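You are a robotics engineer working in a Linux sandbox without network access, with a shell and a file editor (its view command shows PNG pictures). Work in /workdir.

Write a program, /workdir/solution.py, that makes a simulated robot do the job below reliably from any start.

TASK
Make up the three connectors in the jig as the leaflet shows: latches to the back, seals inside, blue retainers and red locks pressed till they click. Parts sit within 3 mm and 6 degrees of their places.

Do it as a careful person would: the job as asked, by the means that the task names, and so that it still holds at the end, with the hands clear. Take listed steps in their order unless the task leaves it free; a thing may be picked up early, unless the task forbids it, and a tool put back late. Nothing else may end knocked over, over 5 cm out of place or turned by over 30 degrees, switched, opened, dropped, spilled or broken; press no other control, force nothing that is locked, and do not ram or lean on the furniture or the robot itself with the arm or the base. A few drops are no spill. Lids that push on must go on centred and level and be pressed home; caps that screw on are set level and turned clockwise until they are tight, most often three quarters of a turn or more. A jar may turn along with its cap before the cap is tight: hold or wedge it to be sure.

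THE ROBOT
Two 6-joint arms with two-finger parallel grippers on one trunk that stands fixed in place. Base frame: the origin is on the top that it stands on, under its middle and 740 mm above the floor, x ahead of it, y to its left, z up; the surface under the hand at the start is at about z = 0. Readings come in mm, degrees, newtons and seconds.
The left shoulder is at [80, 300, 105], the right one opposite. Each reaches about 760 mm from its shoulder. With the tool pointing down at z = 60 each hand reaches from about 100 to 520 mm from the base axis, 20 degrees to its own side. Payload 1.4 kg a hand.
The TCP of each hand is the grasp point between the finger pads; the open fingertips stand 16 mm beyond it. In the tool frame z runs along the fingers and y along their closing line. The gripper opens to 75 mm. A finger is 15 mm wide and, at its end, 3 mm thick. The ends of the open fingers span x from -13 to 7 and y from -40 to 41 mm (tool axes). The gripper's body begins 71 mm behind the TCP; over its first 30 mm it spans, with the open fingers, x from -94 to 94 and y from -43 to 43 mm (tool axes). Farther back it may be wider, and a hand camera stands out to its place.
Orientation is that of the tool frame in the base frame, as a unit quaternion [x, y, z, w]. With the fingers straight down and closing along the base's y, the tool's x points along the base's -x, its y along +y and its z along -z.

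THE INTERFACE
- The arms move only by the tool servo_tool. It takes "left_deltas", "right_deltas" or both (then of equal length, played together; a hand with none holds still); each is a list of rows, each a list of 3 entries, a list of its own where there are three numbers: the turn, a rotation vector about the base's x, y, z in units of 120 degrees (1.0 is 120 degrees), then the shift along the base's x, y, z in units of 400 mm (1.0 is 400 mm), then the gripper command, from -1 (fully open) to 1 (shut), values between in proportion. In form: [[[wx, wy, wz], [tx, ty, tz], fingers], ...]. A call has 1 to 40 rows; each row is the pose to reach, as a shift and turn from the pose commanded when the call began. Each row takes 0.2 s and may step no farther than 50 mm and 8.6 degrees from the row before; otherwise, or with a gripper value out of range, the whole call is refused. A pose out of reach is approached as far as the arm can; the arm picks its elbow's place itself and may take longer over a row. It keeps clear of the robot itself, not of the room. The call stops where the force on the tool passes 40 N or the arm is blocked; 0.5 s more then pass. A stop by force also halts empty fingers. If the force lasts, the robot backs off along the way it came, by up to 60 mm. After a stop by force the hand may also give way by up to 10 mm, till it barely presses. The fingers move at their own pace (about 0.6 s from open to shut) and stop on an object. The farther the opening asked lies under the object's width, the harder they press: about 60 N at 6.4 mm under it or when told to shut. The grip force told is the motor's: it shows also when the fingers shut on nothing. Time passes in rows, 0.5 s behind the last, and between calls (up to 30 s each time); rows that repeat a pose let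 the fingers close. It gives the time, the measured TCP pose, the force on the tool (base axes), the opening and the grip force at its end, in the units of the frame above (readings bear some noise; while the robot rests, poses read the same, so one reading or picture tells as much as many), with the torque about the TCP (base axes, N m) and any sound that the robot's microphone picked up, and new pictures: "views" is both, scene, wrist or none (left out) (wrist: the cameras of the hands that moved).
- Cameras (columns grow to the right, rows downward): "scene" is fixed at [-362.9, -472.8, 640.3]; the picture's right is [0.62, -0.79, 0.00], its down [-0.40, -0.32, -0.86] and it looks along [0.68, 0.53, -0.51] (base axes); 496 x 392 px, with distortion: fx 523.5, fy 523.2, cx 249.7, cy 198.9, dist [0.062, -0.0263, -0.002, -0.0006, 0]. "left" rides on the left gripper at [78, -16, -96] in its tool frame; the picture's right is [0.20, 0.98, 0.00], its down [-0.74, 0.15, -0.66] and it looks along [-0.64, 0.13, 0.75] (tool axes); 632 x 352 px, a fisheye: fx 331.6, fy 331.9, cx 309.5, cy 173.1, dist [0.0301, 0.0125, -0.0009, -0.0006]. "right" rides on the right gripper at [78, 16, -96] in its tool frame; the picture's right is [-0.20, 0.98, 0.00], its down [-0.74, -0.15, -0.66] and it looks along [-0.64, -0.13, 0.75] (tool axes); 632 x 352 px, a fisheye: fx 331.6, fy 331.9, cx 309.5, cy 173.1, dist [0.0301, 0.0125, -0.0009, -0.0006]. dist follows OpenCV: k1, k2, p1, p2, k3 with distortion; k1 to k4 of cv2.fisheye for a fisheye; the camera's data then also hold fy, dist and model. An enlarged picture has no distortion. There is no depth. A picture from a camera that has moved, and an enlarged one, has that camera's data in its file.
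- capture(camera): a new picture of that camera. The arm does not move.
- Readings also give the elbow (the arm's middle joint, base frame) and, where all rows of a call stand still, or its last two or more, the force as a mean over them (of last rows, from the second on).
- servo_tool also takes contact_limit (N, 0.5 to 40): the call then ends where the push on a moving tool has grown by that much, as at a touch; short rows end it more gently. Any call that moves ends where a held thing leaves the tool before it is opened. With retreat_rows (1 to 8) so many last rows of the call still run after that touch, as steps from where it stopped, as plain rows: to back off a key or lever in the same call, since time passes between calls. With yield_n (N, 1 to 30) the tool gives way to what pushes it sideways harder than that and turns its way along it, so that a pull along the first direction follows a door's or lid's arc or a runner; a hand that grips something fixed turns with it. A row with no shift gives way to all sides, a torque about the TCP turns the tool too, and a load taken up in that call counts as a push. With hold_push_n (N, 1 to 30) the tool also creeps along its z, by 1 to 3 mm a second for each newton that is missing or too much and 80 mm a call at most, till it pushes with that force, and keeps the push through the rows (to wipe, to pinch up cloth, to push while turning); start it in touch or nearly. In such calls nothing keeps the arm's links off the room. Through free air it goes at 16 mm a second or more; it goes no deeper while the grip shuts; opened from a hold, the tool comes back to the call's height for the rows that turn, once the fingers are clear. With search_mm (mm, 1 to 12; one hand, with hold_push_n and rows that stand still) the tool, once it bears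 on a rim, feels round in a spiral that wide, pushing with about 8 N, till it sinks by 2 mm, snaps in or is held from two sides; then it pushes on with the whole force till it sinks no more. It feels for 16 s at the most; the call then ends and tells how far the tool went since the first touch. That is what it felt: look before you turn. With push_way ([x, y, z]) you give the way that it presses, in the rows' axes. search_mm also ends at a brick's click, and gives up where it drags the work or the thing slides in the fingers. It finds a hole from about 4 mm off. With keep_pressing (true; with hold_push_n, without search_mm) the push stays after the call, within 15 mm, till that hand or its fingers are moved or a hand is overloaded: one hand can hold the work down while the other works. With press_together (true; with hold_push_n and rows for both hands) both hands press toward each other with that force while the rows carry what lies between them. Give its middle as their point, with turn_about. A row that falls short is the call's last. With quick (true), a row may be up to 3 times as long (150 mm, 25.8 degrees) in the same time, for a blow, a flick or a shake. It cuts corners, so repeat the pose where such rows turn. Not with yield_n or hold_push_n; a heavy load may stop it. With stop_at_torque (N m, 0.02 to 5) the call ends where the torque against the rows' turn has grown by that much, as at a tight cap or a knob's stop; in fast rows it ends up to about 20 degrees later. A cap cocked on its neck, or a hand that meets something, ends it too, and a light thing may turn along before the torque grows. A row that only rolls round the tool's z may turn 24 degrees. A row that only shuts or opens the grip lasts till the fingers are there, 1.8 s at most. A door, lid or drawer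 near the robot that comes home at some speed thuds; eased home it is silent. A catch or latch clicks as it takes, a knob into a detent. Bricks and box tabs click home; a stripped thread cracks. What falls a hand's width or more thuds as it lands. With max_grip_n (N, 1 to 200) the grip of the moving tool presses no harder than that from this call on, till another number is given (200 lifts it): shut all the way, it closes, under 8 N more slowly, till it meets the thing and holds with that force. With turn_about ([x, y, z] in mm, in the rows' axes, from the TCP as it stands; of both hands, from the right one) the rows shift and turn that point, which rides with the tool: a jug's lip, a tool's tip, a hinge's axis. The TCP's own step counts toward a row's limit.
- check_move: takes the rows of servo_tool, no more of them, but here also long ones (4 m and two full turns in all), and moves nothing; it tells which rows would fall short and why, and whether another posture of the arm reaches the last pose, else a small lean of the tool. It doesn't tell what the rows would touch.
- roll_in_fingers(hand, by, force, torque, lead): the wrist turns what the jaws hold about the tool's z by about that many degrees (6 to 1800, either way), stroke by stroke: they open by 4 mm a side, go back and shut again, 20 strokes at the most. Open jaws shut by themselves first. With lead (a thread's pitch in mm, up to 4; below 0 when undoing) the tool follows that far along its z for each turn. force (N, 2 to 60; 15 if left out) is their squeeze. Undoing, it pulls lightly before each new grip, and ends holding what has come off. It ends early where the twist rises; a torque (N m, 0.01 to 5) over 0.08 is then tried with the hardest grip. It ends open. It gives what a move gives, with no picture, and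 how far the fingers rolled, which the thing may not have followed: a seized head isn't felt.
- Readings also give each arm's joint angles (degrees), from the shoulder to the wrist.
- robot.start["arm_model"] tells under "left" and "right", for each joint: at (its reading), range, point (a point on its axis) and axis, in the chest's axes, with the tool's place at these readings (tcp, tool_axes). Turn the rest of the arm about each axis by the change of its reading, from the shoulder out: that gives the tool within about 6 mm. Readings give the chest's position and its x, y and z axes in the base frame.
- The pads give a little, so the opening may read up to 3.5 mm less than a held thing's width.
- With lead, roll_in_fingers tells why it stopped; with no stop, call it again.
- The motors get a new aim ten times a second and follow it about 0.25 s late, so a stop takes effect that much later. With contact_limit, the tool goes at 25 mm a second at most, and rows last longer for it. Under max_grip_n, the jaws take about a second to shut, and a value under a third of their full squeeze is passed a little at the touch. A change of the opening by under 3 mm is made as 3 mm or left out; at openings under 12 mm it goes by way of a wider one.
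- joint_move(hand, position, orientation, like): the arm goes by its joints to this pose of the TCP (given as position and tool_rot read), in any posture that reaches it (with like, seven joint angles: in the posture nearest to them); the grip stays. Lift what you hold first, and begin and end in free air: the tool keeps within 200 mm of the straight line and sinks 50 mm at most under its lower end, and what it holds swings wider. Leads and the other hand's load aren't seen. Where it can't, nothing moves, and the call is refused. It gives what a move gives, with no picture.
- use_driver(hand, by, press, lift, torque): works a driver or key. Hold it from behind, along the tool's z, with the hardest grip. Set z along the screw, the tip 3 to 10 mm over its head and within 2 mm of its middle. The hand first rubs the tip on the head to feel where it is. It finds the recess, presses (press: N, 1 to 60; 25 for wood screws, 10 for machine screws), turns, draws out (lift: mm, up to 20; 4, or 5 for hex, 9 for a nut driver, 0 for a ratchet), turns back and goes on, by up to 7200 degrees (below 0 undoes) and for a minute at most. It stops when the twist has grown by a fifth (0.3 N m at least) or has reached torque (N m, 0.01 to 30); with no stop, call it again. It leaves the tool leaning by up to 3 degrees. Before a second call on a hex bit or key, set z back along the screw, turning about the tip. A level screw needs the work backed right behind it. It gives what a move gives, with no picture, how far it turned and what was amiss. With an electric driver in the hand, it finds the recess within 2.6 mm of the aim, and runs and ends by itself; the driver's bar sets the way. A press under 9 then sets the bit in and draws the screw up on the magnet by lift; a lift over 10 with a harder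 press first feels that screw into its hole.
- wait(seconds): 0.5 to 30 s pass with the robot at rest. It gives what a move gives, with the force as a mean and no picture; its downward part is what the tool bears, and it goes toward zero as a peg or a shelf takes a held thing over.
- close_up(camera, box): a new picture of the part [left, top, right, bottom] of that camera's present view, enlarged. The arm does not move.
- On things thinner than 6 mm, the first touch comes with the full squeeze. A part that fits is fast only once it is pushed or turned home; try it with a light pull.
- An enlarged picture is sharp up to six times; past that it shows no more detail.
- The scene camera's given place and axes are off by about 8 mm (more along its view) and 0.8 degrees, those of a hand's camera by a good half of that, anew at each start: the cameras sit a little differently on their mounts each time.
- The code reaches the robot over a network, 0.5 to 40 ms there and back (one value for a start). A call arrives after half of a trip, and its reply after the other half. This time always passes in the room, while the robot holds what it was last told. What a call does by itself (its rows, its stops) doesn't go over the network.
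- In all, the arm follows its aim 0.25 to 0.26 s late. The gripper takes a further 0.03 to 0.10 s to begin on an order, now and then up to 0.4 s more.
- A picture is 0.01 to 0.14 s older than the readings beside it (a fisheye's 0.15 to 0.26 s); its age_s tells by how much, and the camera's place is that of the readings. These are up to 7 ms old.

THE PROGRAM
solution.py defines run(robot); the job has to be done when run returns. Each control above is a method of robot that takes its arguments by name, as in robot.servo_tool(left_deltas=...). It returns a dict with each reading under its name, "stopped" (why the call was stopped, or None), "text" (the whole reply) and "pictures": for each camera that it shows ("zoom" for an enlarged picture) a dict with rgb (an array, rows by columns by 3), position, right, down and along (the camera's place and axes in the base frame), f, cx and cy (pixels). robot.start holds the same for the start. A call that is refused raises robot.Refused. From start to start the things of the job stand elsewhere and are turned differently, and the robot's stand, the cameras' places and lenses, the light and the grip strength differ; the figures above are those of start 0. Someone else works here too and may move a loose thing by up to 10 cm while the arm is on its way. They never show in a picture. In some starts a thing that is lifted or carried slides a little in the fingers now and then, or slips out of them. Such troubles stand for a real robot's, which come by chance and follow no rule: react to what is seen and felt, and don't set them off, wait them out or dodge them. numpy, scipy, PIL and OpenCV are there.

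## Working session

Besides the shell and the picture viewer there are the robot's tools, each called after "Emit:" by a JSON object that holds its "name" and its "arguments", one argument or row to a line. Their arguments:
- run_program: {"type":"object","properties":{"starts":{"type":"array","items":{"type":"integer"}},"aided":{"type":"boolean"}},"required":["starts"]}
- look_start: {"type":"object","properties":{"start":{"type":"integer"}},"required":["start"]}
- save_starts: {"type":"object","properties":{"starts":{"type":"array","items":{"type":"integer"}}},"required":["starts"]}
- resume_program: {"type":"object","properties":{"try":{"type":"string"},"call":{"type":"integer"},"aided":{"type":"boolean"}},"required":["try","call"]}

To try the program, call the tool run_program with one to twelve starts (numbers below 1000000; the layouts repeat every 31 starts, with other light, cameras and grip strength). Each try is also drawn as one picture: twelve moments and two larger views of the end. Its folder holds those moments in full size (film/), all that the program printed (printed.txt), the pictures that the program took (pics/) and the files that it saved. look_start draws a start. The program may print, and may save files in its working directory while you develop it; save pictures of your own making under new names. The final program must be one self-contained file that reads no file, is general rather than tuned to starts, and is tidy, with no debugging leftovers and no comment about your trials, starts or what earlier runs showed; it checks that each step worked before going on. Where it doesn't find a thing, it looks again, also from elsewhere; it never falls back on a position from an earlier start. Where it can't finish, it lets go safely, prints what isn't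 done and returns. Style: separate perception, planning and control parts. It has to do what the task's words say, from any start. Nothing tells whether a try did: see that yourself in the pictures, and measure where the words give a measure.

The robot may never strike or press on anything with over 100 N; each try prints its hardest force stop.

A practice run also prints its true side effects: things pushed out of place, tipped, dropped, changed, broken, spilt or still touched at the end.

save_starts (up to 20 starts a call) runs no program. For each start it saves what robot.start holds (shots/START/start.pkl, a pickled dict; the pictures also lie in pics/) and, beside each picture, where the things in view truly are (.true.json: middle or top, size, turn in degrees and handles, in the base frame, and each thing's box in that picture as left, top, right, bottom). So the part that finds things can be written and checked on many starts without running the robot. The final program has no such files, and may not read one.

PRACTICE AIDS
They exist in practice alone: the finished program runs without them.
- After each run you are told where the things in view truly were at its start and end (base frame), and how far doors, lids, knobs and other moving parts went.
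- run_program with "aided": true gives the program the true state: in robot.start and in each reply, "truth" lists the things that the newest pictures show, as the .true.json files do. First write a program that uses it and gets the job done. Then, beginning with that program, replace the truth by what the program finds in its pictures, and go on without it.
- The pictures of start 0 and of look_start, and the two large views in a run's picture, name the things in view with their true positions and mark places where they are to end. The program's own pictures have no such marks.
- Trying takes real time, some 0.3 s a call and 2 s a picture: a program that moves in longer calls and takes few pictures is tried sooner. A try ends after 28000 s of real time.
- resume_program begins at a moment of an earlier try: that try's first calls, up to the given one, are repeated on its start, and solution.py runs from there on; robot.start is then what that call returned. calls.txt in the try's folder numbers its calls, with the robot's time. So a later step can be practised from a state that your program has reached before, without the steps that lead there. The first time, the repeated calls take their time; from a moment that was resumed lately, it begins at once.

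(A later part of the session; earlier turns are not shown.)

```bash
cd /workdir; ls; ls dev; wc -l dev/p*.py; cat dev/mk.sh
```

```text
dev
pics
runs
shots
solution.py
start0
tmp
an1.py
an2.py
an3.py
an4.py
an5.py
an6.py
an7.py
an8.py
an9.py
base0.py
base1.py
cal1.py
cal2.py
cal3.py
d_exp.py
d_log.py
d_res.py
e1.py
e2.py
e3.py
e4.py
ear.py
ed.py
fin1.py
fin2.py
fin3.py
kin_test.py
lib.py
mk.sh
mont.py
o.png
order.txt
p0_head.py
p1_shape.py
p1b_things.py
p2_kin.py
p3_vision.py
p4_find.py
p5_plan.py
p6_arm.py
p7_bench.py
p8_job.py
rack.py
rack2.py
rack3.py
rep.py
rs.sh
shapes_cal.py
show.sh
st.py
t1.py
t2.py
t20.py
t21.py
t22.py
t23.py
t24.py
t25.py
t3.py
t4.py
t5.py
t6.py
t7.py
t8.py
t9.py
tools.py
    85 dev/p0_head.py
   113 dev/p1_shape.py
   111 dev/p1b_things.py
    52 dev/p2_kin.py
   267 dev/p3_vision.py
   143 dev/p4_find.py
   510 dev/p5_plan.py
   185 dev/p6_arm.py
   179 dev/p7_bench.py
   388 dev/p8_job.py
  2033 total
#!/bin/bash
cd /workdir; (for f in $(cat dev/order.txt) "$@"; do cat dev/$f.py; done) > solution.py; python -c "import ast;ast.parse(open('solution.py').read())"; wc -l solution.py
```

```bash
cd /workdir; cat dev/p8_job.py
```

```text
class Job:
    """The steps that bring each part from the table to its seat."""
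    SQUEEZE = {"housing": 35, "seal": 14, "retainer": 45, "lock": 14}
    DEPTH = {"housing": NEST_RIM - 0.5, "seal": HOUSING_RIM - HOUSING_FLOOR, "retainer": PLUG, "lock": TONGUE}

    def __init__(self, bench):
        self.bench, self.scene = bench, bench.scene
        self.arm, self.load = None, None        # the arm at work; the part in its hand, with its pose there
        self.offered = {}                       # the parts let go in their seats, with the count of clicks before
        self.fumbles = 0                        # how many picks in a row have failed

    def locate(self, arm, part, radius, leniency):
        """Find a loose part again, close to where it was last seen."""
        scene, frame, shape = self.scene, self.scene.parts[part], shape_of(part)
        view = self.bench.see(arm.zoom(apply(frame, shape.middle), 28 + radius), part)
        kin = [(part[0], size) for size in range(3) if part[0] == "lock" and (part[0], size) not in scene.seated | {part}]
        for slack in (((8, 8, 2.5), (1.5, 1.5, 8)), ((8, 8, 6), 8))[not lies_flat(shape, frame):]:
            fit, *rivals = (sized(view, track(view, shape_of(other), frame, radius, slack, (-3, 0, 3), (-6, 0, 6)))
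                            for other in [part] + kin)
            if convincing(fit, support=9):
                break
        for rival in best(rivals):
            if convincing(rival) and rival.score > fit.score + 0.05:
                scene.enter((part[0], SHAPES[part[0]].index(rival.shape)), rival.frame)
                raise Trouble(f"another one was taken for the {name_of(part)}")
        if not convincing(fit, leniency) and not convincing(fit, support=9):
            del scene.parts[part]
            raise Trouble(f"the {name_of(part)} is no longer where it was")
        scene.parts[part] = fit.frame
        return fit.frame

    def in_hand(self, arm, part, guess, view=None, swings=(0,)):
        """The pose of a held part in the hand's frame. Swings are angles by which it may have turned there."""
        shape = shape_of(part)
        view = view or arm.zoom(apply(arm.hand @ guess, shape.middle), 34)
        frame, blockers = view.frame, view.blockers
        view.frame, view.blockers = arm.model.camera_on_hand, [(fingers_shape(arm.opening), np.eye(4), 0.8)]
        pivot = apply(guess, LOCK_HEAD) if part[0] == "lock" else PINCH
        fit = best(track(view, shape, nudged(guess, spin=angle * Y, about=pivot), 6, ((2, 0.7, 2), (1.5, 6, 1.5)))
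                   for angle in swings)[0]
        if not convincing(fit, support=12):
            fit = best([fit] + [track(view, shape, nudged(guess, spin=angle * Y, about=pivot), 10, ((6, 2, 6), (4, 12, 4)), (-4, 0, 4))
                                for angle in range(-60, 61, 12)])[0]
        view.frame, view.blockers = frame, blockers
        if not convincing(fit, 0.2) and not convincing(fit, support=12):
            raise Trouble(f"the {name_of(part)} is not seen in the fingers")
        self.load = part, fit.frame
        return fit.frame

    def come_over(self, arm, part, hand, opening):
        """Bring the hand over a pose at a part, and find the part from there."""
        hover = arm.model.solve(nudged(hand, LIFT * Z), margin=1)
        if hover is None:
            raise Trouble(f"the {name_of(part)} is out of reach")
        arm.set_fingers(opening)
        self.bench.travel(arm, hover)
        return self.locate(arm, part, 14, 0.12)

    def drag(self, arm, part, rot, side, shift):
        """Draw a part over the table, with a fingertip pressed on top of it."""
        frame = self.come_over(arm, part, touch_pose(part, self.scene.parts[part], rot, side)[0], WIDEST if side else 30)
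        hand, tip = touch_pose(part, frame, rot, side)
        if not side:
            arm.set_fingers(0, 20)
        arm.settle(nudged(hand, 10 * Z), tip, 1.0)
        arm.descend(hand)
        arm.push(hand, tip, -4 * Z)
        for aim in range(10, int(length(shift)) + 30, 8):
            surplus = max(0, aim - length(shift))
            arm.push(nudged(hand, (aim - surplus) * unit(shift)), tip, -4 * Z + (2 + 0.3 * surplus) * unit(shift))
            moved = (apply(arm.hand, tip) - apply(hand, tip)) * (1, 1, 0)
            self.scene.parts[part] = nudged(frame, moved)
            if moved @ unit(shift) > length(shift) - 3 or arm.over(hand, tip) < -5:
                break
        arm.push(arm.hand, tip, 2 * Z)
        arm.lift(LIFT)
        arm.set_fingers(50)

    def pick(self, arm, part, grasp):
        """Take a part from the table and lift it. Returns its pose in the hand."""
        shape, allowance = shape_of(part), np.zeros(3)
        frame = self.come_over(arm, part, self.scene.parts[part] @ grasp.frame, grasp.opening)
        if not np.isfinite(self.bench.access(arm, part).discomfort(frame @ grasp.frame, grasp.opening, tolerance=1.2)):
            raise Trouble(f"there is less room at the {name_of(part)} than it seemed")
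        for leniency in (1.0, 1.2, 1.5):
            goal = nudged(frame @ grasp.frame, allowance)
            rise = apply(frame, shape.points)[:, 2].max() - apply(goal, FINGERTIP * Z)[2] + 6
            arm.settle(nudged(goal, rise * Z), PINCH, 1.2)
            arm.descend(goal)
            if arm.over(goal, PINCH) > 6:
                raise Trouble(f"a finger came down on something at the {name_of(part)}")
            frame = self.locate(arm, part, 6, 0.2)
            miss, closing = apply(arm.hand, PINCH) - apply(frame @ grasp.frame, PINCH), goal[:3, 1]
            room = min(3.0, 0.25 * (grasp.closed.opening - grasp.width))
            limits = (1.5, room, 3.5) if part[0] == "lock" else (2.5, room, 1.6)
            if (np.abs(np.array([np.cross(closing, Z), closing, Z]) @ miss) < leniency * np.array(limits)).all():
                break
            allowance += 0.5 * (apply(goal, PINCH) - allowance - apply(arm.hand, PINCH))
            arm.lift(rise + 8)
        else:
            raise Trouble(f"the fingers would not settle round the {name_of(part)}")
        held = nudged(inverse(grasp.closed.frame), -(miss @ goal[:3, :3]) * (1, 0, 1))
        arm.set_fingers(0, self.SQUEEZE[part[0]])
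        if not -5 < arm.opening - grasp.width < 2.5:
            arm.set_fingers(grasp.opening)
            raise Trouble(f"the fingers did not close on the {name_of(part)}")
        self.load = part, held
        arm.lift(LIFT)
        return self.in_hand(arm, part, held)

    def carry(self, arm, part, held, places, height):
        """Carry a part to a height over the place that the arm reaches best. Returns the index of that place."""
        access = self.bench.access(arm, part)
        costs = [access.discomfort(nudged(place @ inverse(held), 10 * Z), arm.opening, height - 10) + 0.5 * index
                 for index, place in enumerate(places)]
        if not np.isfinite(min(costs)):
            raise Trouble(f"the {name_of(part)} can't be brought there as it is held")
        index = int(np.argmin(costs))
        joints = arm.model.solve(nudged(places[index] @ inverse(held), height * Z), margin=1)
        self.bench.travel(arm, joints, part, apply(held, shape_of(part).points), floor=20)
        return index

    def let_go(self, arm):
        self.load = None
        arm.set_fingers(arm.opening + 12)
        arm.lift(38)

    def set_down(self, arm, part, held, place):
        self.carry(arm, part, held, [place], LIFT)
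        with suppress(Trouble):
            held = self.in_hand(arm, part, held)
        arm.slide(nudged(clear_of_table(place, inverse(held)) @ inverse(held), -1.0 * Z), pace=0.2)
        self.scene.parts[part] = resting(shape_of(part), levelled(place[:3, :3]), apply(arm.hand @ held, shape_of(part).middle))
        self.let_go(arm)

    def turn_lock(self, arm, part, held):
        """Swing a lock between the fingers, against the edge of the jig's plate, till it points along them."""
        for _ in range(4):
            angle = lock_angle(held)
            if angle < 10:
                return held
            plan = plan_swing(self.scene, part, held, self.bench.access(arm, part), arm.opening)
            if plan is None:
                break
            edge, tilt = plan
            outset = swing_pose(edge, held, tilt, 4)
            self.carry(arm, part, held, [outset @ held], 24)
            arm.settle(nudged(outset, 10 * Z), held[:3, 3], 1.5)
            arm.descend(outset)
            arm.set_fingers(0, 4)
            arm.slide(swing_pose(edge, held, tilt), pace=0.15)
            force, back = 2.2, edge[:3, 1]
            while angle > 4 and force < 9:
                stride = min(5, angle - 2)
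                aim = angle - stride
                arm.push(swing_pose(edge, swung(held, aim), min(tilt, aim)), held[:3, 3], -force * back)
                hand = inverse(edge) @ arm.hand
                angle = min(range(-20, int(angle) + 1), key=lambda guess: abs((hand @ swung(held, guess))[1, 3] - 1.75))
                self.note("swing", force, angle, (hand @ swung(held, angle))[:3, 3])
                force = max(0.5, force + 0.11 * (angle - aim))
            arm.slide(nudged(arm.hand, 6 * back), pace=0.2)
            arm.set_fingers(0, 25)
            arm.lift(22)
            held = self.in_hand(arm, part, swung(held, max(angle, 0)), swings=(0, -10, 10, 20))
        raise Trouble(f"the {name_of(part)} would not swing in the fingers")

    def sight_seat(self, arm, part, held):
        """Measure a held part and its seat in one picture. Returns both."""
        shape, frame = self.scene.receiver(part)
        middle = (apply(arm.hand @ held, shape_of(part).middle) + self.scene.seat(part)[:3, 3]) / 2
        view = arm.zoom(middle, 45)
        held = self.in_hand(arm, part, held, view)
        view.blockers += [(shape_of(part), arm.hand @ held, 0.6)]
        return held, self.find_receiver(view, part) @ seat_in_receiver(part)

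    def find_receiver(self, view, part):
        shape, frame = self.scene.receiver(part)
        own = shape, LEAFLET, shape_of(("housing", part[1])), shape_of(("retainer", part[1]))
        view.blockers += [(other, place, 0.4) for other, place in self.scene.things(part) if other not in own]
        fit = track(view, shape, frame, 5, (1.5, 0.4 if shape is JIG else 1.0))
        if fit.score < 0.6:
            raise Trouble(f"the seat of the {name_of(part)} is not seen")
        return fit.frame

    def insert(self, arm, part, held):
        """Line a held part up over its seat, put it in as far as the fingers allow, and let go."""
        kind, depth, clicks = part[0], self.DEPTH[part[0]], self.bench.clicks
        twin = twins(part)[self.carry(arm, part, held, [nudged(self.scene.seat(part), depth * Z) @ twin for twin in twins(part)], 24)]
        arm.failures.append(nudged(self.scene.seat(part) @ twin @ inverse(held), 19 * Z))
        held, seat = self.sight_seat(arm, part, held)
        for offset in ((0, 0), (1.3, 0), (-1.3, 0), (0, 1.3), (0, -1.3)):
            for _ in range(3):
                arm.settle(nudged(seat @ twin @ inverse(held), (depth + 7) * Z), held[:3, 3], 0.6)
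                held, seat = self.sight_seat(arm, part, held)
                shift, spin = difference(seat @ twin, arm.hand @ held)
                if length(shift[:2]) < 0.9 and length(spin) < 2.0:
                    break
            goal, point = seat @ twin @ inverse(held), held[:3, 3]
            lowest = apply(goal, TIP_CORNERS)[:, 2].min()
            spare = max(0, seat[2, 3] + depth + (9.5 if kind == "lock" else 0.3) - lowest)
            goal = nudged(goal, spare * Z + goal[:3, :2] @ offset)
            arm.descend(goal)
            if arm.over(goal, point) > 0.8:
                arm.push(goal, point, -4 * Z)
            if arm.over(goal, point) < max(0.9, depth - spare - 1.8):
                break
            arm.lift(16)
            held, seat = self.sight_seat(arm, part, held)
        else:
            raise Trouble(f"the {name_of(part)} does not go into its seat")
        arm.failures.pop()
        self.scene.parts[part], self.offered[part], self.load = nudged(self.scene.seat(part), spare * Z), clicks, None
        if kind == "retainer":
            self.press(arm, goal, point, 26)
        elif kind == "housing" and arm.over(goal, point) > 1.5:
            self.press(arm, goal, point, 14)
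        if kind != "retainer" and self.bench.clicks == clicks:
            arm.push(nudged(goal, max(0, arm.over(goal, point)) * Z), point, 1.5 * Z)
        self.let_go(arm)

    def press(self, arm, hand, point, most):
        """Press down harder and harder, till a click is heard."""
        clicks = arm.clicks
        for force in range(6, most + 1, 4):
            arm.push(hand, point, -force * Z)
            self.note("press", force, apply(arm.hand, point) - apply(hand, point))
            if arm.clicks > clicks:
                break
        arm.push(arm.hand, point, 0 * Z)

    def measure_gap(self, arm, part):
        """How far a part stands over its seat, measured against what takes it."""
        shape, seat = shape_of(part), self.scene.seat(part)
        view = arm.zoom(apply(seat, shape.middle), 40)
        view.blockers += [(shape, seat, 0.6), (shape, self.scene.parts[part], 0.6)]
        receiver = self.find_receiver(view, part)
        view.blockers = view.blockers[:1] + view.blockers[3:] + [(self.scene.receiver(part)[0], receiver, -0.2)]
        seat = receiver @ seat_in_receiver(part)
        fit = best(refine([view], shape, nudged(seat, gap * Z), (6, 3, 3), ((0.3, 0.3, 5), 1.0))
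                   for gap in np.arange(0, self.DEPTH[part[0]] + 1))[0]
        self.note("gap", fit.score, fit.support)
        if fit.score < 0.65:
            raise Trouble(f"the {name_of(part)} is not seen in its seat")
        return (fit.frame[:3, 3] - seat[:3, 3])[2]

    def gap_to_seat(self, arm, part):
        """The gap under a part, seen from where the hand is or else from elsewhere; infinite if it isn't there."""
        for attempt in range(3):
            if not attempt or self.bench.look_at(arm, apply(self.scene.seat(part), shape_of(part).middle)):
                with suppress(Trouble):
                    return self.measure_gap(arm, part)
        return np.inf

    def press_with_tips(self, arm, part):
        """Push a part home with the ends of the shut fingers."""
        seat = self.scene.seat(part)
        top = apply(seat, shape_of(part).high * Z)
        tip = np.array([-1.0 if part[0] == "seal" else 1.3, 0, 16])
        access = self.bench.access(arm, part)
        rots = [turn(Z, heading(seat[:3, 0]) + yaw) @ DOWN for yaw in ((0, 180) if part[0] == "seal" else (0, 90, 180, 270))]
        goal = min((pose(top - rot @ tip, rot) for rot in rots),
                   key=lambda hand: access.discomfort(nudged(hand, 12 * Z), 0) + 0.05 * length(difference(hand, arm.hand)[1]))
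        arm.set_fingers(0, 20)
        self.bench.travel(arm, arm.reach(nudged(goal, 34 * Z), arm.model.solve(goal)))
        arm.settle(nudged(goal, 18 * Z), tip)
        arm.descend(goal)
        self.press(arm, goal, tip, 14 if part[0] == "seal" else 34)
        arm.lift(36)
        arm.set_fingers(50)

    def note(self, *words):
        pass

    def choose(self, planner, part):
        """Plan with the arms that are calibrated, and failing that with both."""
        accesses = {name: self.bench.access(arm, part) for name, arm in self.bench.arms.items()}
        ready = {name: access for name, access in accesses.items() if self.bench.arms[name].calibrated}
        return planner(self.scene, part, ready) or (planner(self.scene, part, accesses) if ready != accesses else None)

    def fetch(self, part):
        """Put a part into its seat, or else move it to where it can be taken better."""
        if part not in self.scene.parts and self.arm:
            self.bench.inspect(self.arm, [part[0]], 300, True, [])
        self.bench.survey([part])
        if part not in self.scene.parts:
            raise Trouble(f"the {name_of(part)} was not found")
        plan = self.choose(plan_fetch, part)
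        drag = self.choose(plan_drag, part) if plan is None or self.fumbles >= 2 else None
        self.note("plan", plan and (plan[0], self.scene.parts[part] @ plan[1].frame, plan[1].opening, plan[2]), drag)
        if plan is None and drag is None:
            del self.scene.parts[part]
            raise Trouble(f"there is no way to fetch the {name_of(part)}")
        arm = self.arm = self.bench.arms[(drag or plan)[0]]
        self.bench.enlist(arm)
        if drag:
            self.fumbles = 0
            arm.failures.append(touch_pose(part, self.scene.parts[part], *drag[1:3])[0])
            return self.drag(arm, part, *drag[1:])
        _, grasp, place = plan
        self.fumbles += 1
        arm.failures.append(self.scene.parts[part] @ grasp.frame)
        held = self.pick(arm, part, grasp)
        self.fumbles = 0
        arm.failures.pop()
        if place is not None:
            self.set_down(arm, part, held, place)
        else:
            self.insert(arm, part, self.turn_lock(arm, part, held) if part[0] == "lock" else held)

    def make_fast(self, arm, part):
        """See that a part which was let go in its seat is in it, and press it till it is home."""
        for attempt in range(4):
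            gap, clicked = self.gap_to_seat(arm, part), self.bench.clicks > self.offered[part]
            if gap > self.DEPTH[part[0]] - 1 and not clicked:
                del self.offered[part], self.scene.parts[part]
                raise Trouble(f"the {name_of(part)} is not in its seat")
            if clicked and (gap < 1.5 or attempt) if part[0] in ("retainer", "lock") else gap < 1.3:
                self.scene.parts[part] = self.scene.seat(part)
                self.scene.seated.add(part)
                return
            self.press_with_tips(arm, part)
        raise Trouble(f"the {name_of(part)} does not go home")

    def clear_hand(self, arm):
        """Get the hand up into free air, and put down what it still holds."""
        if self.load is None and arm.grip == 1 and arm.opening > 6:
            arm.set_fingers(arm.opening + 12)
        if apply(arm.hand, PINCH)[2] < 90:
            arm.lift(30)
        if self.load is not None:
            part, held = self.load
            self.scene.parts.pop(part, None)
            if arm.opening > 6:
                plan = plan_parking(self.scene, part, held, arm.hand, self.bench.access(arm, part), arm.opening)
                if plan is None:
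                    raise Trouble(f"there is no free place for the {name_of(part)}")
                self.set_down(arm, part, held, *plan)
            self.load = None
        arm.set_fingers(50)

    def recover(self):
        """After a mishap: leave the arm at work empty and in free air."""
        for _ in range(3 if self.arm else 0):
            try:
                return self.clear_hand(self.arm)
            except Trouble as trouble:
                self.note("TROUBLE in recover", trouble)
        if self.arm:
            self.load = None
            self.arm.set_fingers(60)

    def install(self, part):
        """Bring a part to its seat and make it fast, beginning anew after any mishap."""
        last = None
        for _ in range(14):
            try:
                if part not in self.offered:
                    self.fetch(part)
                if part in self.offered:
                    return self.make_fast(self.arm, part)
            except Trouble as trouble:
                self.note("TROUBLE", trouble)
                last = trouble
                self.recover()
        raise Trouble(f"the {name_of(part)} could not be fitted: {last}")


STEPS = ([("housing", size) for size in (2, 1, 0)] + [(kind, 2) for kind in ("seal", "retainer", "lock")]
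         + list(product(("seal", "retainer", "lock"), (1, 0))))


def run(robot):
    bench = Bench(robot)
    job = Job(bench)
    try:
        bench.prepare()
        bench.survey(STEPS, 2)
        for part in STEPS:
            job.install(part)
    except (Trouble, robot.Refused) as trouble:
        print(f"Stopped: {trouble}.")
    for arm in bench.arms.values():
        with suppress(Trouble, robot.Refused):
            bench.park(arm)
    undone = [name_of(part) for part in STEPS if part not in bench.scene.seated]
    print("Not fitted: " + ", ".join(undone) + "." if undone else "All three connectors are made up.")
```

```bash
cd /workdir; cat dev/p0_head.py dev/p1_shape.py dev/p1b_things.py
```

```text
"""Make up the three connectors in the jig as the leaflet shows.

The file has four parts: geometry (the shapes of the things), perception (finding those shapes in
pictures), planning (kinematics, grasps and clearances) and control (the arms and the job's steps).
Lengths are in mm, angles in degrees; poses are 4 x 4 matrices.
"""
from contextlib import suppress
from functools import lru_cache
from itertools import combinations, permutations, product

import cv2
import numpy as np
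from scipy.optimize import least_squares
from scipy.spatial import ConvexHull
from scipy.spatial.transform import Rotation

X, Y, Z = np.eye(3)
DOWN = np.diag([-1.0, 1.0, -1.0])           # the hand with its fingers down and its camera toward the robot
FINGERTIP = np.array([7.0, 0.0, 16.0])      # the corner of the fingers' ends that the camera sees
TIP_CORNERS = np.array([[7.0, 0.0, 16.0], [-4.0, 0.0, 16.0]])
PINCH = np.array([0.0, 0.0, 13.0])          # where small parts are held
WIDEST = 74.0                               # the fingers' widest opening
WRIST = np.array([-42.0, 0.0, -165.0])


def turn(axis, degrees):
    return Rotation.from_rotvec(np.asarray(axis, float) * degrees, degrees=True).as_matrix()


def rotvec(rot):
    return Rotation.from_matrix(rot).as_rotvec(degrees=True)


def pose(position=(0, 0, 0), rot=np.eye(3)):
    out = np.eye(4)
    out[:3, :3], out[:3, 3] = rot, position
    return out


def inverse(frame):
    return pose(-frame[:3, :3].T @ frame[:3, 3], frame[:3, :3].T)


def apply(frame, points):
    return np.asarray(points, float) @ frame[:3, :3].T + frame[:3, 3]


def nudged(frame, shift=(0, 0, 0), spin=(0, 0, 0), about=None):
    """The pose turned by a rotation vector about a point (its origin by default), then shifted."""
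    about = frame[:3, 3] if about is None else about
    rot = turn(spin, 1.0)
    return pose(rot @ (frame[:3, 3] - about) + about + shift, rot @ frame[:3, :3])


def difference(goal, frame):
    """The shift and the rotation vector that take frame to goal."""
    return goal[:3, 3] - frame[:3, 3], rotvec(goal[:3, :3] @ frame[:3, :3].T)


def length(vector):
    return float(np.linalg.norm(vector))


def unit(vectors):
    return vectors / (np.linalg.norm(vectors, axis=-1, keepdims=True) + 1e-12)


def heading(vector):
    return float(np.degrees(np.arctan2(vector[1], vector[0])))


def wrap(degrees, period=360.0):
    return (degrees + period / 2) % period - period / 2


def upward(rot):
    """Which of a thing's own six directions points most nearly up."""
    axis = np.abs(rot[2, :3]).argmax()
    return np.eye(3)[axis] * np.sign(rot[2, axis])


def levelled(rot):
    """The rotation, turned by as little as will make one of its axes point straight up."""
    up = rot @ upward(rot)
    return turn(unit(np.cross(up, Z)), np.degrees(np.arccos(min(1.0, up[2])))) @ rot


# ======================================================================================== geometry

class Shape:
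    """A thing's edges, to be matched in pictures, and its convex solids, which hide edges."""

    def __init__(self, colour):
        self.colour = colour
        self.rows, self.solids, self.corners = [], [], []

    def edge(self, a, b, face1, face2, radius=0.0, weight=1.0, outline=True, soft=False):
        self.rows.append(np.r_[a, b, face1, face2, radius, weight, outline, soft or radius > 0.35])

    def solid(self, corners):
        self.corners.append(np.asarray(corners, float))
        self.solids.append(np.unique(ConvexHull(corners).equations.round(5), axis=0))

    def slab(self, low, high):
        self.solid([[x, y, z] for x in (low[0], high[0]) for y in (low[1], high[1]) for z in (low[2], high[2])])

    def box(self, middle, size, radius=0.0, skip=(), solid=True, weight=1.0, outline=True):
        """A box with rounded edges, less the edges of the faces in skip, given as (axis, sign)."""
        middle, half = np.asarray(middle, float), np.asarray(size, float) / 2
        axes = np.eye(3)
        for i in range(3):
            j, k = (i + 1) % 3, (i + 2) % 3
            for sj in (-1, 1):
                for sk in (-1, 1):
                    if (j, sj) not in skip and (k, sk) not in skip:
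                        centre = middle + sj * (half[j] - radius) * axes[j] + sk * (half[k] - radius) * axes[k]
                        reach = (half[i] - radius) * axes[i]
                        self.edge(centre - reach, centre + reach, sj * axes[j], sk * axes[k], radius, weight, outline)
        if solid:
            self.slab(middle - half + 0.3 * radius, middle + half - 0.3 * radius)

    def loft(self, sections):
        """A convex block through rectangles, each given as (width, depth, height), from the bottom up."""
        signs = np.array([[1, 1], [-1, 1], [-1, -1], [1, -1]])
        rings = np.array([np.c_[signs * (w / 2, d / 2), np.full(4, h)] for w, d, h in sections])
        faces = unit(np.cross(np.roll(rings, -1, axis=1)[:-1] - rings[:-1], rings[1:] - rings[:-1]))
        faces = np.concatenate([np.tile(-Z, (1, 4, 1)), faces, np.tile(Z, (1, 4, 1))])
        for level, ring in enumerate(rings):
            for i in range(4):
                self.edge(ring[i], ring[(i + 1) % 4], faces[level, i], faces[level + 1, i], 0.0, soft=True)
                if level:
                    self.edge(rings[level - 1, i], ring[i], faces[level, i - 1], faces[level, i], 0.0, soft=True)
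        self.solid(rings.reshape(-1, 3))

    def socket(self, y, outer, inner, bottom, floor, top, chamfer, x=0.0, skip=()):
        """A box that is open at the top, with a chamfered mouth."""
        middle = np.array([x, y, 0.0])
        self.box((x, y, (bottom + top) / 2), (*outer, top - bottom), 0.2, skip, solid=False)
        if floor > bottom:
            self.slab((x - outer[0] / 2, y - outer[1] / 2, bottom), (x + outer[0] / 2, y + outer[1] / 2, floor))
        for i, out, side in ((0, X, Y), (0, -X, Y), (1, Y, X), (1, -Y, X)):
            gap, span = inner[i] / 2, inner[1 - i] / 2
            slope = unit(Z - out)
            for offset, height, faces, weight in ((chamfer, top, (Z, slope), 0.5), (0, top - chamfer, (slope, -out), 1.0)):
                centre = middle + out * (gap + offset) + Z * height
                self.edge(centre - side * span, centre + side * span, *faces, weight=weight, outline=False)
            section = ((gap, floor), (gap, top - chamfer), (gap + chamfer, top), (outer[i] / 2, top), (outer[i] / 2, floor))
            self.solid([middle + out * r + Z * h + side * s * outer[1 - i] / 2 for r, h in section for s in (-1, 1)])

    def holes(self, columns, pitch, radius, height):
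        """The two rows of dark wire holes on a face that looks up."""
        angles = np.linspace(0, 2 * np.pi, 9)
        ring = radius * 1.05 * np.c_[np.cos(angles), np.sin(angles), 0 * angles]
        for column in np.arange(columns) - (columns - 1) / 2:
            for row in (-0.5, 0.5):
                points = ring + (column * pitch[0], row * pitch[1], height)
                    self.edge(a, b, Z, Z, weight=0.6, outline=False)

    def finish(self):
        rows = np.array(self.rows).reshape(-1, 16)
        self.a, self.b, self.face1, self.face2 = (rows[:, i:i + 3] for i in (0, 3, 6, 9))
        self.radius, self.weight, self.outline, self.soft = rows[:, 12], rows[:, 13], rows[:, 14] > 0, rows[:, 15] > 0
        most = max(len(planes) for planes in self.solids)
        self.planes = np.array([np.resize(planes, (most, 4)) for planes in self.solids])
        self.points = np.vstack(self.corners)
        self.low, self.high = self.points.min(axis=0), self.points.max(axis=0)
        self.middle = (self.low + self.high) / 2
        self.blocks = np.array([(corners.min(axis=0), corners.max(axis=0)) for corners in self.corners])
        return self

    def hides(self, points, eye, margin=-0.12):
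        """Which of the points lie behind a solid, grown by the margin, as seen from the eye."""
        normals = self.planes[:, :, :3].reshape(-1, 3)
        shape = (len(points), *self.planes.shape[:2])
        height = (points @ normals.T + self.planes[:, :, 3].ravel() - margin).reshape(shape)
        rate = ((eye - points) @ normals.T).reshape(shape)
        cut = -height / np.where(np.abs(rate) < 1e-9, 1e-9, rate)
        enter = np.where(rate <= -1e-9, cut, 0.0).max(axis=2)
        leave = np.where(rate > -1e-9, cut, 1.0).min(axis=2)
        return (np.maximum(enter, 0) < np.minimum(leave, 1)).any(axis=1)

    def on_edges(self, index, share, eye):
        """Points on edges, their outward normals, and whether the edge shows and is a contour."""
        points = self.a[index] + (self.b - self.a)[index] * share[:, None]
        tangent, sight = unit(self.b - self.a)[index], unit(eye - points)
        face1, face2 = self.face1[index], self.face2[index]
        lit1, lit2 = (face1 * sight).sum(axis=1), (face2 * sight).sum(axis=1)
        contour = (lit1 > 0) != (lit2 > 0)
        across = unit(np.cross(tangent, sight))
        across *= np.sign((across * (face1 + face2)).sum(axis=1, keepdims=True) + 1e-9)
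        normal = np.where(contour[:, None], across, unit(face1 + face2))
        shows = np.maximum(lit1, lit2) > 0.05
        return points + normal * self.radius[index, None], tangent, across, shows, contour

    def samples(self, spacing):
        counts = np.maximum(1, np.round(np.linalg.norm(self.b - self.a, axis=1) / spacing)).astype(int)
        return np.repeat(np.arange(len(counts)), counts), np.concatenate([(np.arange(n) + 0.5) / n for n in counts])


SIZES = ("small", "medium", "large")
NESTS = (-75.0, 0.0, 85.0)
PLATE_TOP, PLATE_FRONT, PLATE_BACK, NEST_RIM = 12.0, -44.9, 34.3, 13.0
HOUSING_FLOOR, HOUSING_RIM, LATCH_Y = 20.0, 36.0, 18.0
PLUG, TONGUE = 5.5, 12.9
LOCK_HEAD = np.array([0, 0, TONGUE + 7.55])


def hole_pattern(size):
    return 2 + 2 * size, ((14 + 10 * size) / (2 + 2 * size), 6.6)


def housing_shape(size, capped=False):
    """The origin is under the foot; x runs along the housing and y toward its latch. Capped, it wears its retainer."""
    shape, wide, slot = Shape("white"), 26.0 + 10 * size, 8.8 + 2.2 * size
    shape.loft([(wide - 5.4, 14.2, 0), (wide - 3.6, 16, 0.9), (wide - 3.6, 16, 12.5)])
    shape.socket(0, (wide, 22), (wide - 6, 16), 12.5, HOUSING_FLOOR, HOUSING_RIM, 1.0)
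    shape.socket(LATCH_Y, (slot + 6.4, 14), (slot, 4), 12.5, HOUSING_FLOOR, HOUSING_RIM, 1.0, skip=((1, -1),))
    shape.holes(*hole_pattern(size), 1.8, HOUSING_RIM + 9 if capped else HOUSING_FLOOR + 0.1)
    if capped:
        shape.box((0, 0, HOUSING_RIM + 4.5), (wide, 22, 9), 1.5, outline=False)
    return shape.finish()


def seal_shape(size):
    shape, wide = Shape("orange"), 19.3 + 10 * size
    shape.loft([(wide - 2.2, 13, 0), (wide, 15.2, 1), (wide, 15.2, 9), (wide - 2, 13.2, 10.1)])
    shape.holes(*hole_pattern(size), 1.13, 10.1)
    return shape.finish()


def retainer_shape(size):
    shape, wide = Shape("blue"), 26.0 + 10 * size
    shape.box((0, 0, PLUG + 4.5), (wide, 22, 9), 1.5)
    shape.loft([(wide - 8.4, 13.6, 0), (wide - 6.8, 15.2, 0.8), (wide - 6.8, 15.2, PLUG)])
    shape.holes(*hole_pattern(size), 1.8, PLUG + 9)
    return shape.finish()


def lock_shape(size):
    """The origin is at the end of the tongue; z runs toward the head."""
    shape, tongue = Shape("red"), 8.2 + 2.2 * size
    shape.box(LOCK_HEAD, (tongue + 6, 9.1, 15.1), 1.3)
    shape.box((0, 0, TONGUE / 2), (tongue, 3.5, TONGUE), 0.7, skip=((2, 1),))
    return shape.finish()


def jig_shape():
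    """The origin is on the plate in the middle nest; x runs toward the large nest and y to the back."""
    shape = Shape("slate")
    for size, x in enumerate(NESTS):
        shape.socket(0, (34.7 + 10 * size, 34.6), (22.85 + 10 * size, 16.85), 0, 0, NEST_RIM, 1.0, x=x)
        shape.slab((x - 5, -17.3, NEST_RIM), (x + 5, -12.3, NEST_RIM + 4))
    shape.box((4.75, -5.3, -PLATE_TOP / 2), (259.5, 79.2, PLATE_TOP), 0.3, skip=((2, -1),), weight=0.5, outline=False)
    ears = [(5, 0, 306, 24, 4), (-137, 0, 9, 9, 8), (147, 0, 9, 9, 8)]
    rack = [(94.5, 84.6, 148, 31.5, 4)] + [(45 + 50 * size, 84.6, 21.8 + 2.2 * size, 14.7, 18) for size in range(3)]
    for x, y, width, depth, height in ears + rack:
        shape.slab((x - width / 2, y - depth / 2, -PLATE_TOP), (x + width / 2, y + depth / 2, height - PLATE_TOP))
    shape.finish().middle = np.array([5.0, 0.0, 5.0])
    return shape


def leaflet_shape():
    """A board that leans back. The origin is under the middle of its lower edge; z runs up its face."""
    shape = Shape("white")
    for x, z in product(np.arange(-210, 210, 70), np.arange(0, 306, 51)):
        shape.slab((x, 0, z), (x + 70, 6, z + 51))
    return shape.finish()


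def fingers_shape(opening):
    """Both fingers in the hand's frame, with the edges of their ends."""
    shape = Shape("dark")
    sections = ((15.2, -4.5, 2.5), (2, -16.5, 4.9), (-11, -25, 7.1), (-36, -42, 18.5), (-62, -80, 29.0))
    for side in (-1, 1):
        def at(x, y, z):
            return np.array([x, side * (opening / 2 + y), z])
        for pair in zip(sections, sections[1:]):
            shape.solid([at(x, y, z) for z, far, thick in pair for x in (far, 6.9) for y in (0.1, thick)])
        shape.edge(at(7, 2.85, 14.6), at(7, 7.3, -11), X, side * Y)
        shape.edge(at(7, 2.2, 15.8), at(7, 1.3, 15.9), X, Z, weight=10.0)
        shape.edge(at(-6.3, 0, 14), at(-16.5, 0, 2), -side * Y, unit(Z * 0.85 - X), weight=0.3)
    return shape.finish()


SHAPES = {kind: [build(size) for size in range(3)] for kind, build in
          (("housing", housing_shape), ("seal", seal_shape), ("retainer", retainer_shape), ("lock", lock_shape))}
CAPPED = [housing_shape(size, capped=True) for size in range(3)]
JIG, LEAFLET = jig_shape(), leaflet_shape()
LEAFLET_LEAN = 30.0
ROBOT_STAND = np.array([[(-58, -48, 0), (38, 48, 95)], [(-185, -30, 440), (-115, 30, 750)]]
                       + [[(-0.4 * z - 15, -26, z), (-0.4 * z + 60, 26, z + 60)] for z in range(90, 440, 60)], float)
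ARM_FOOT = np.array([[(-40, -28, 0), (40, 28, 140)], [(-28, -40, 0), (28, 40, 140)], [(-37, -101, 0), (37, 101, 10)]], float)
LIFT = 42.0     # how high over a part the hand comes to look at it
CORES = {"housing": 24.0 * Z, "seal": 5.0 * Z, "retainer": 10.0 * Z, "lock": LOCK_HEAD}     # the middles of the stoutest parts


def shape_of(part):
    return SHAPES[part[0]][part[1]]


def name_of(part):
    return f"{SIZES[part[1]]} {part[0]}"


def seat_in_receiver(part):
    """Where a part belongs in the jig's frame (a housing) or in its housing's frame."""
    return pose({"housing": (NESTS[part[1]], 0, 0.5), "seal": (0, 0, HOUSING_FLOOR), "retainer": (0, 0, HOUSING_RIM - PLUG),
                 "lock": (0, LATCH_Y, HOUSING_RIM - TONGUE)}[part[0]])
```

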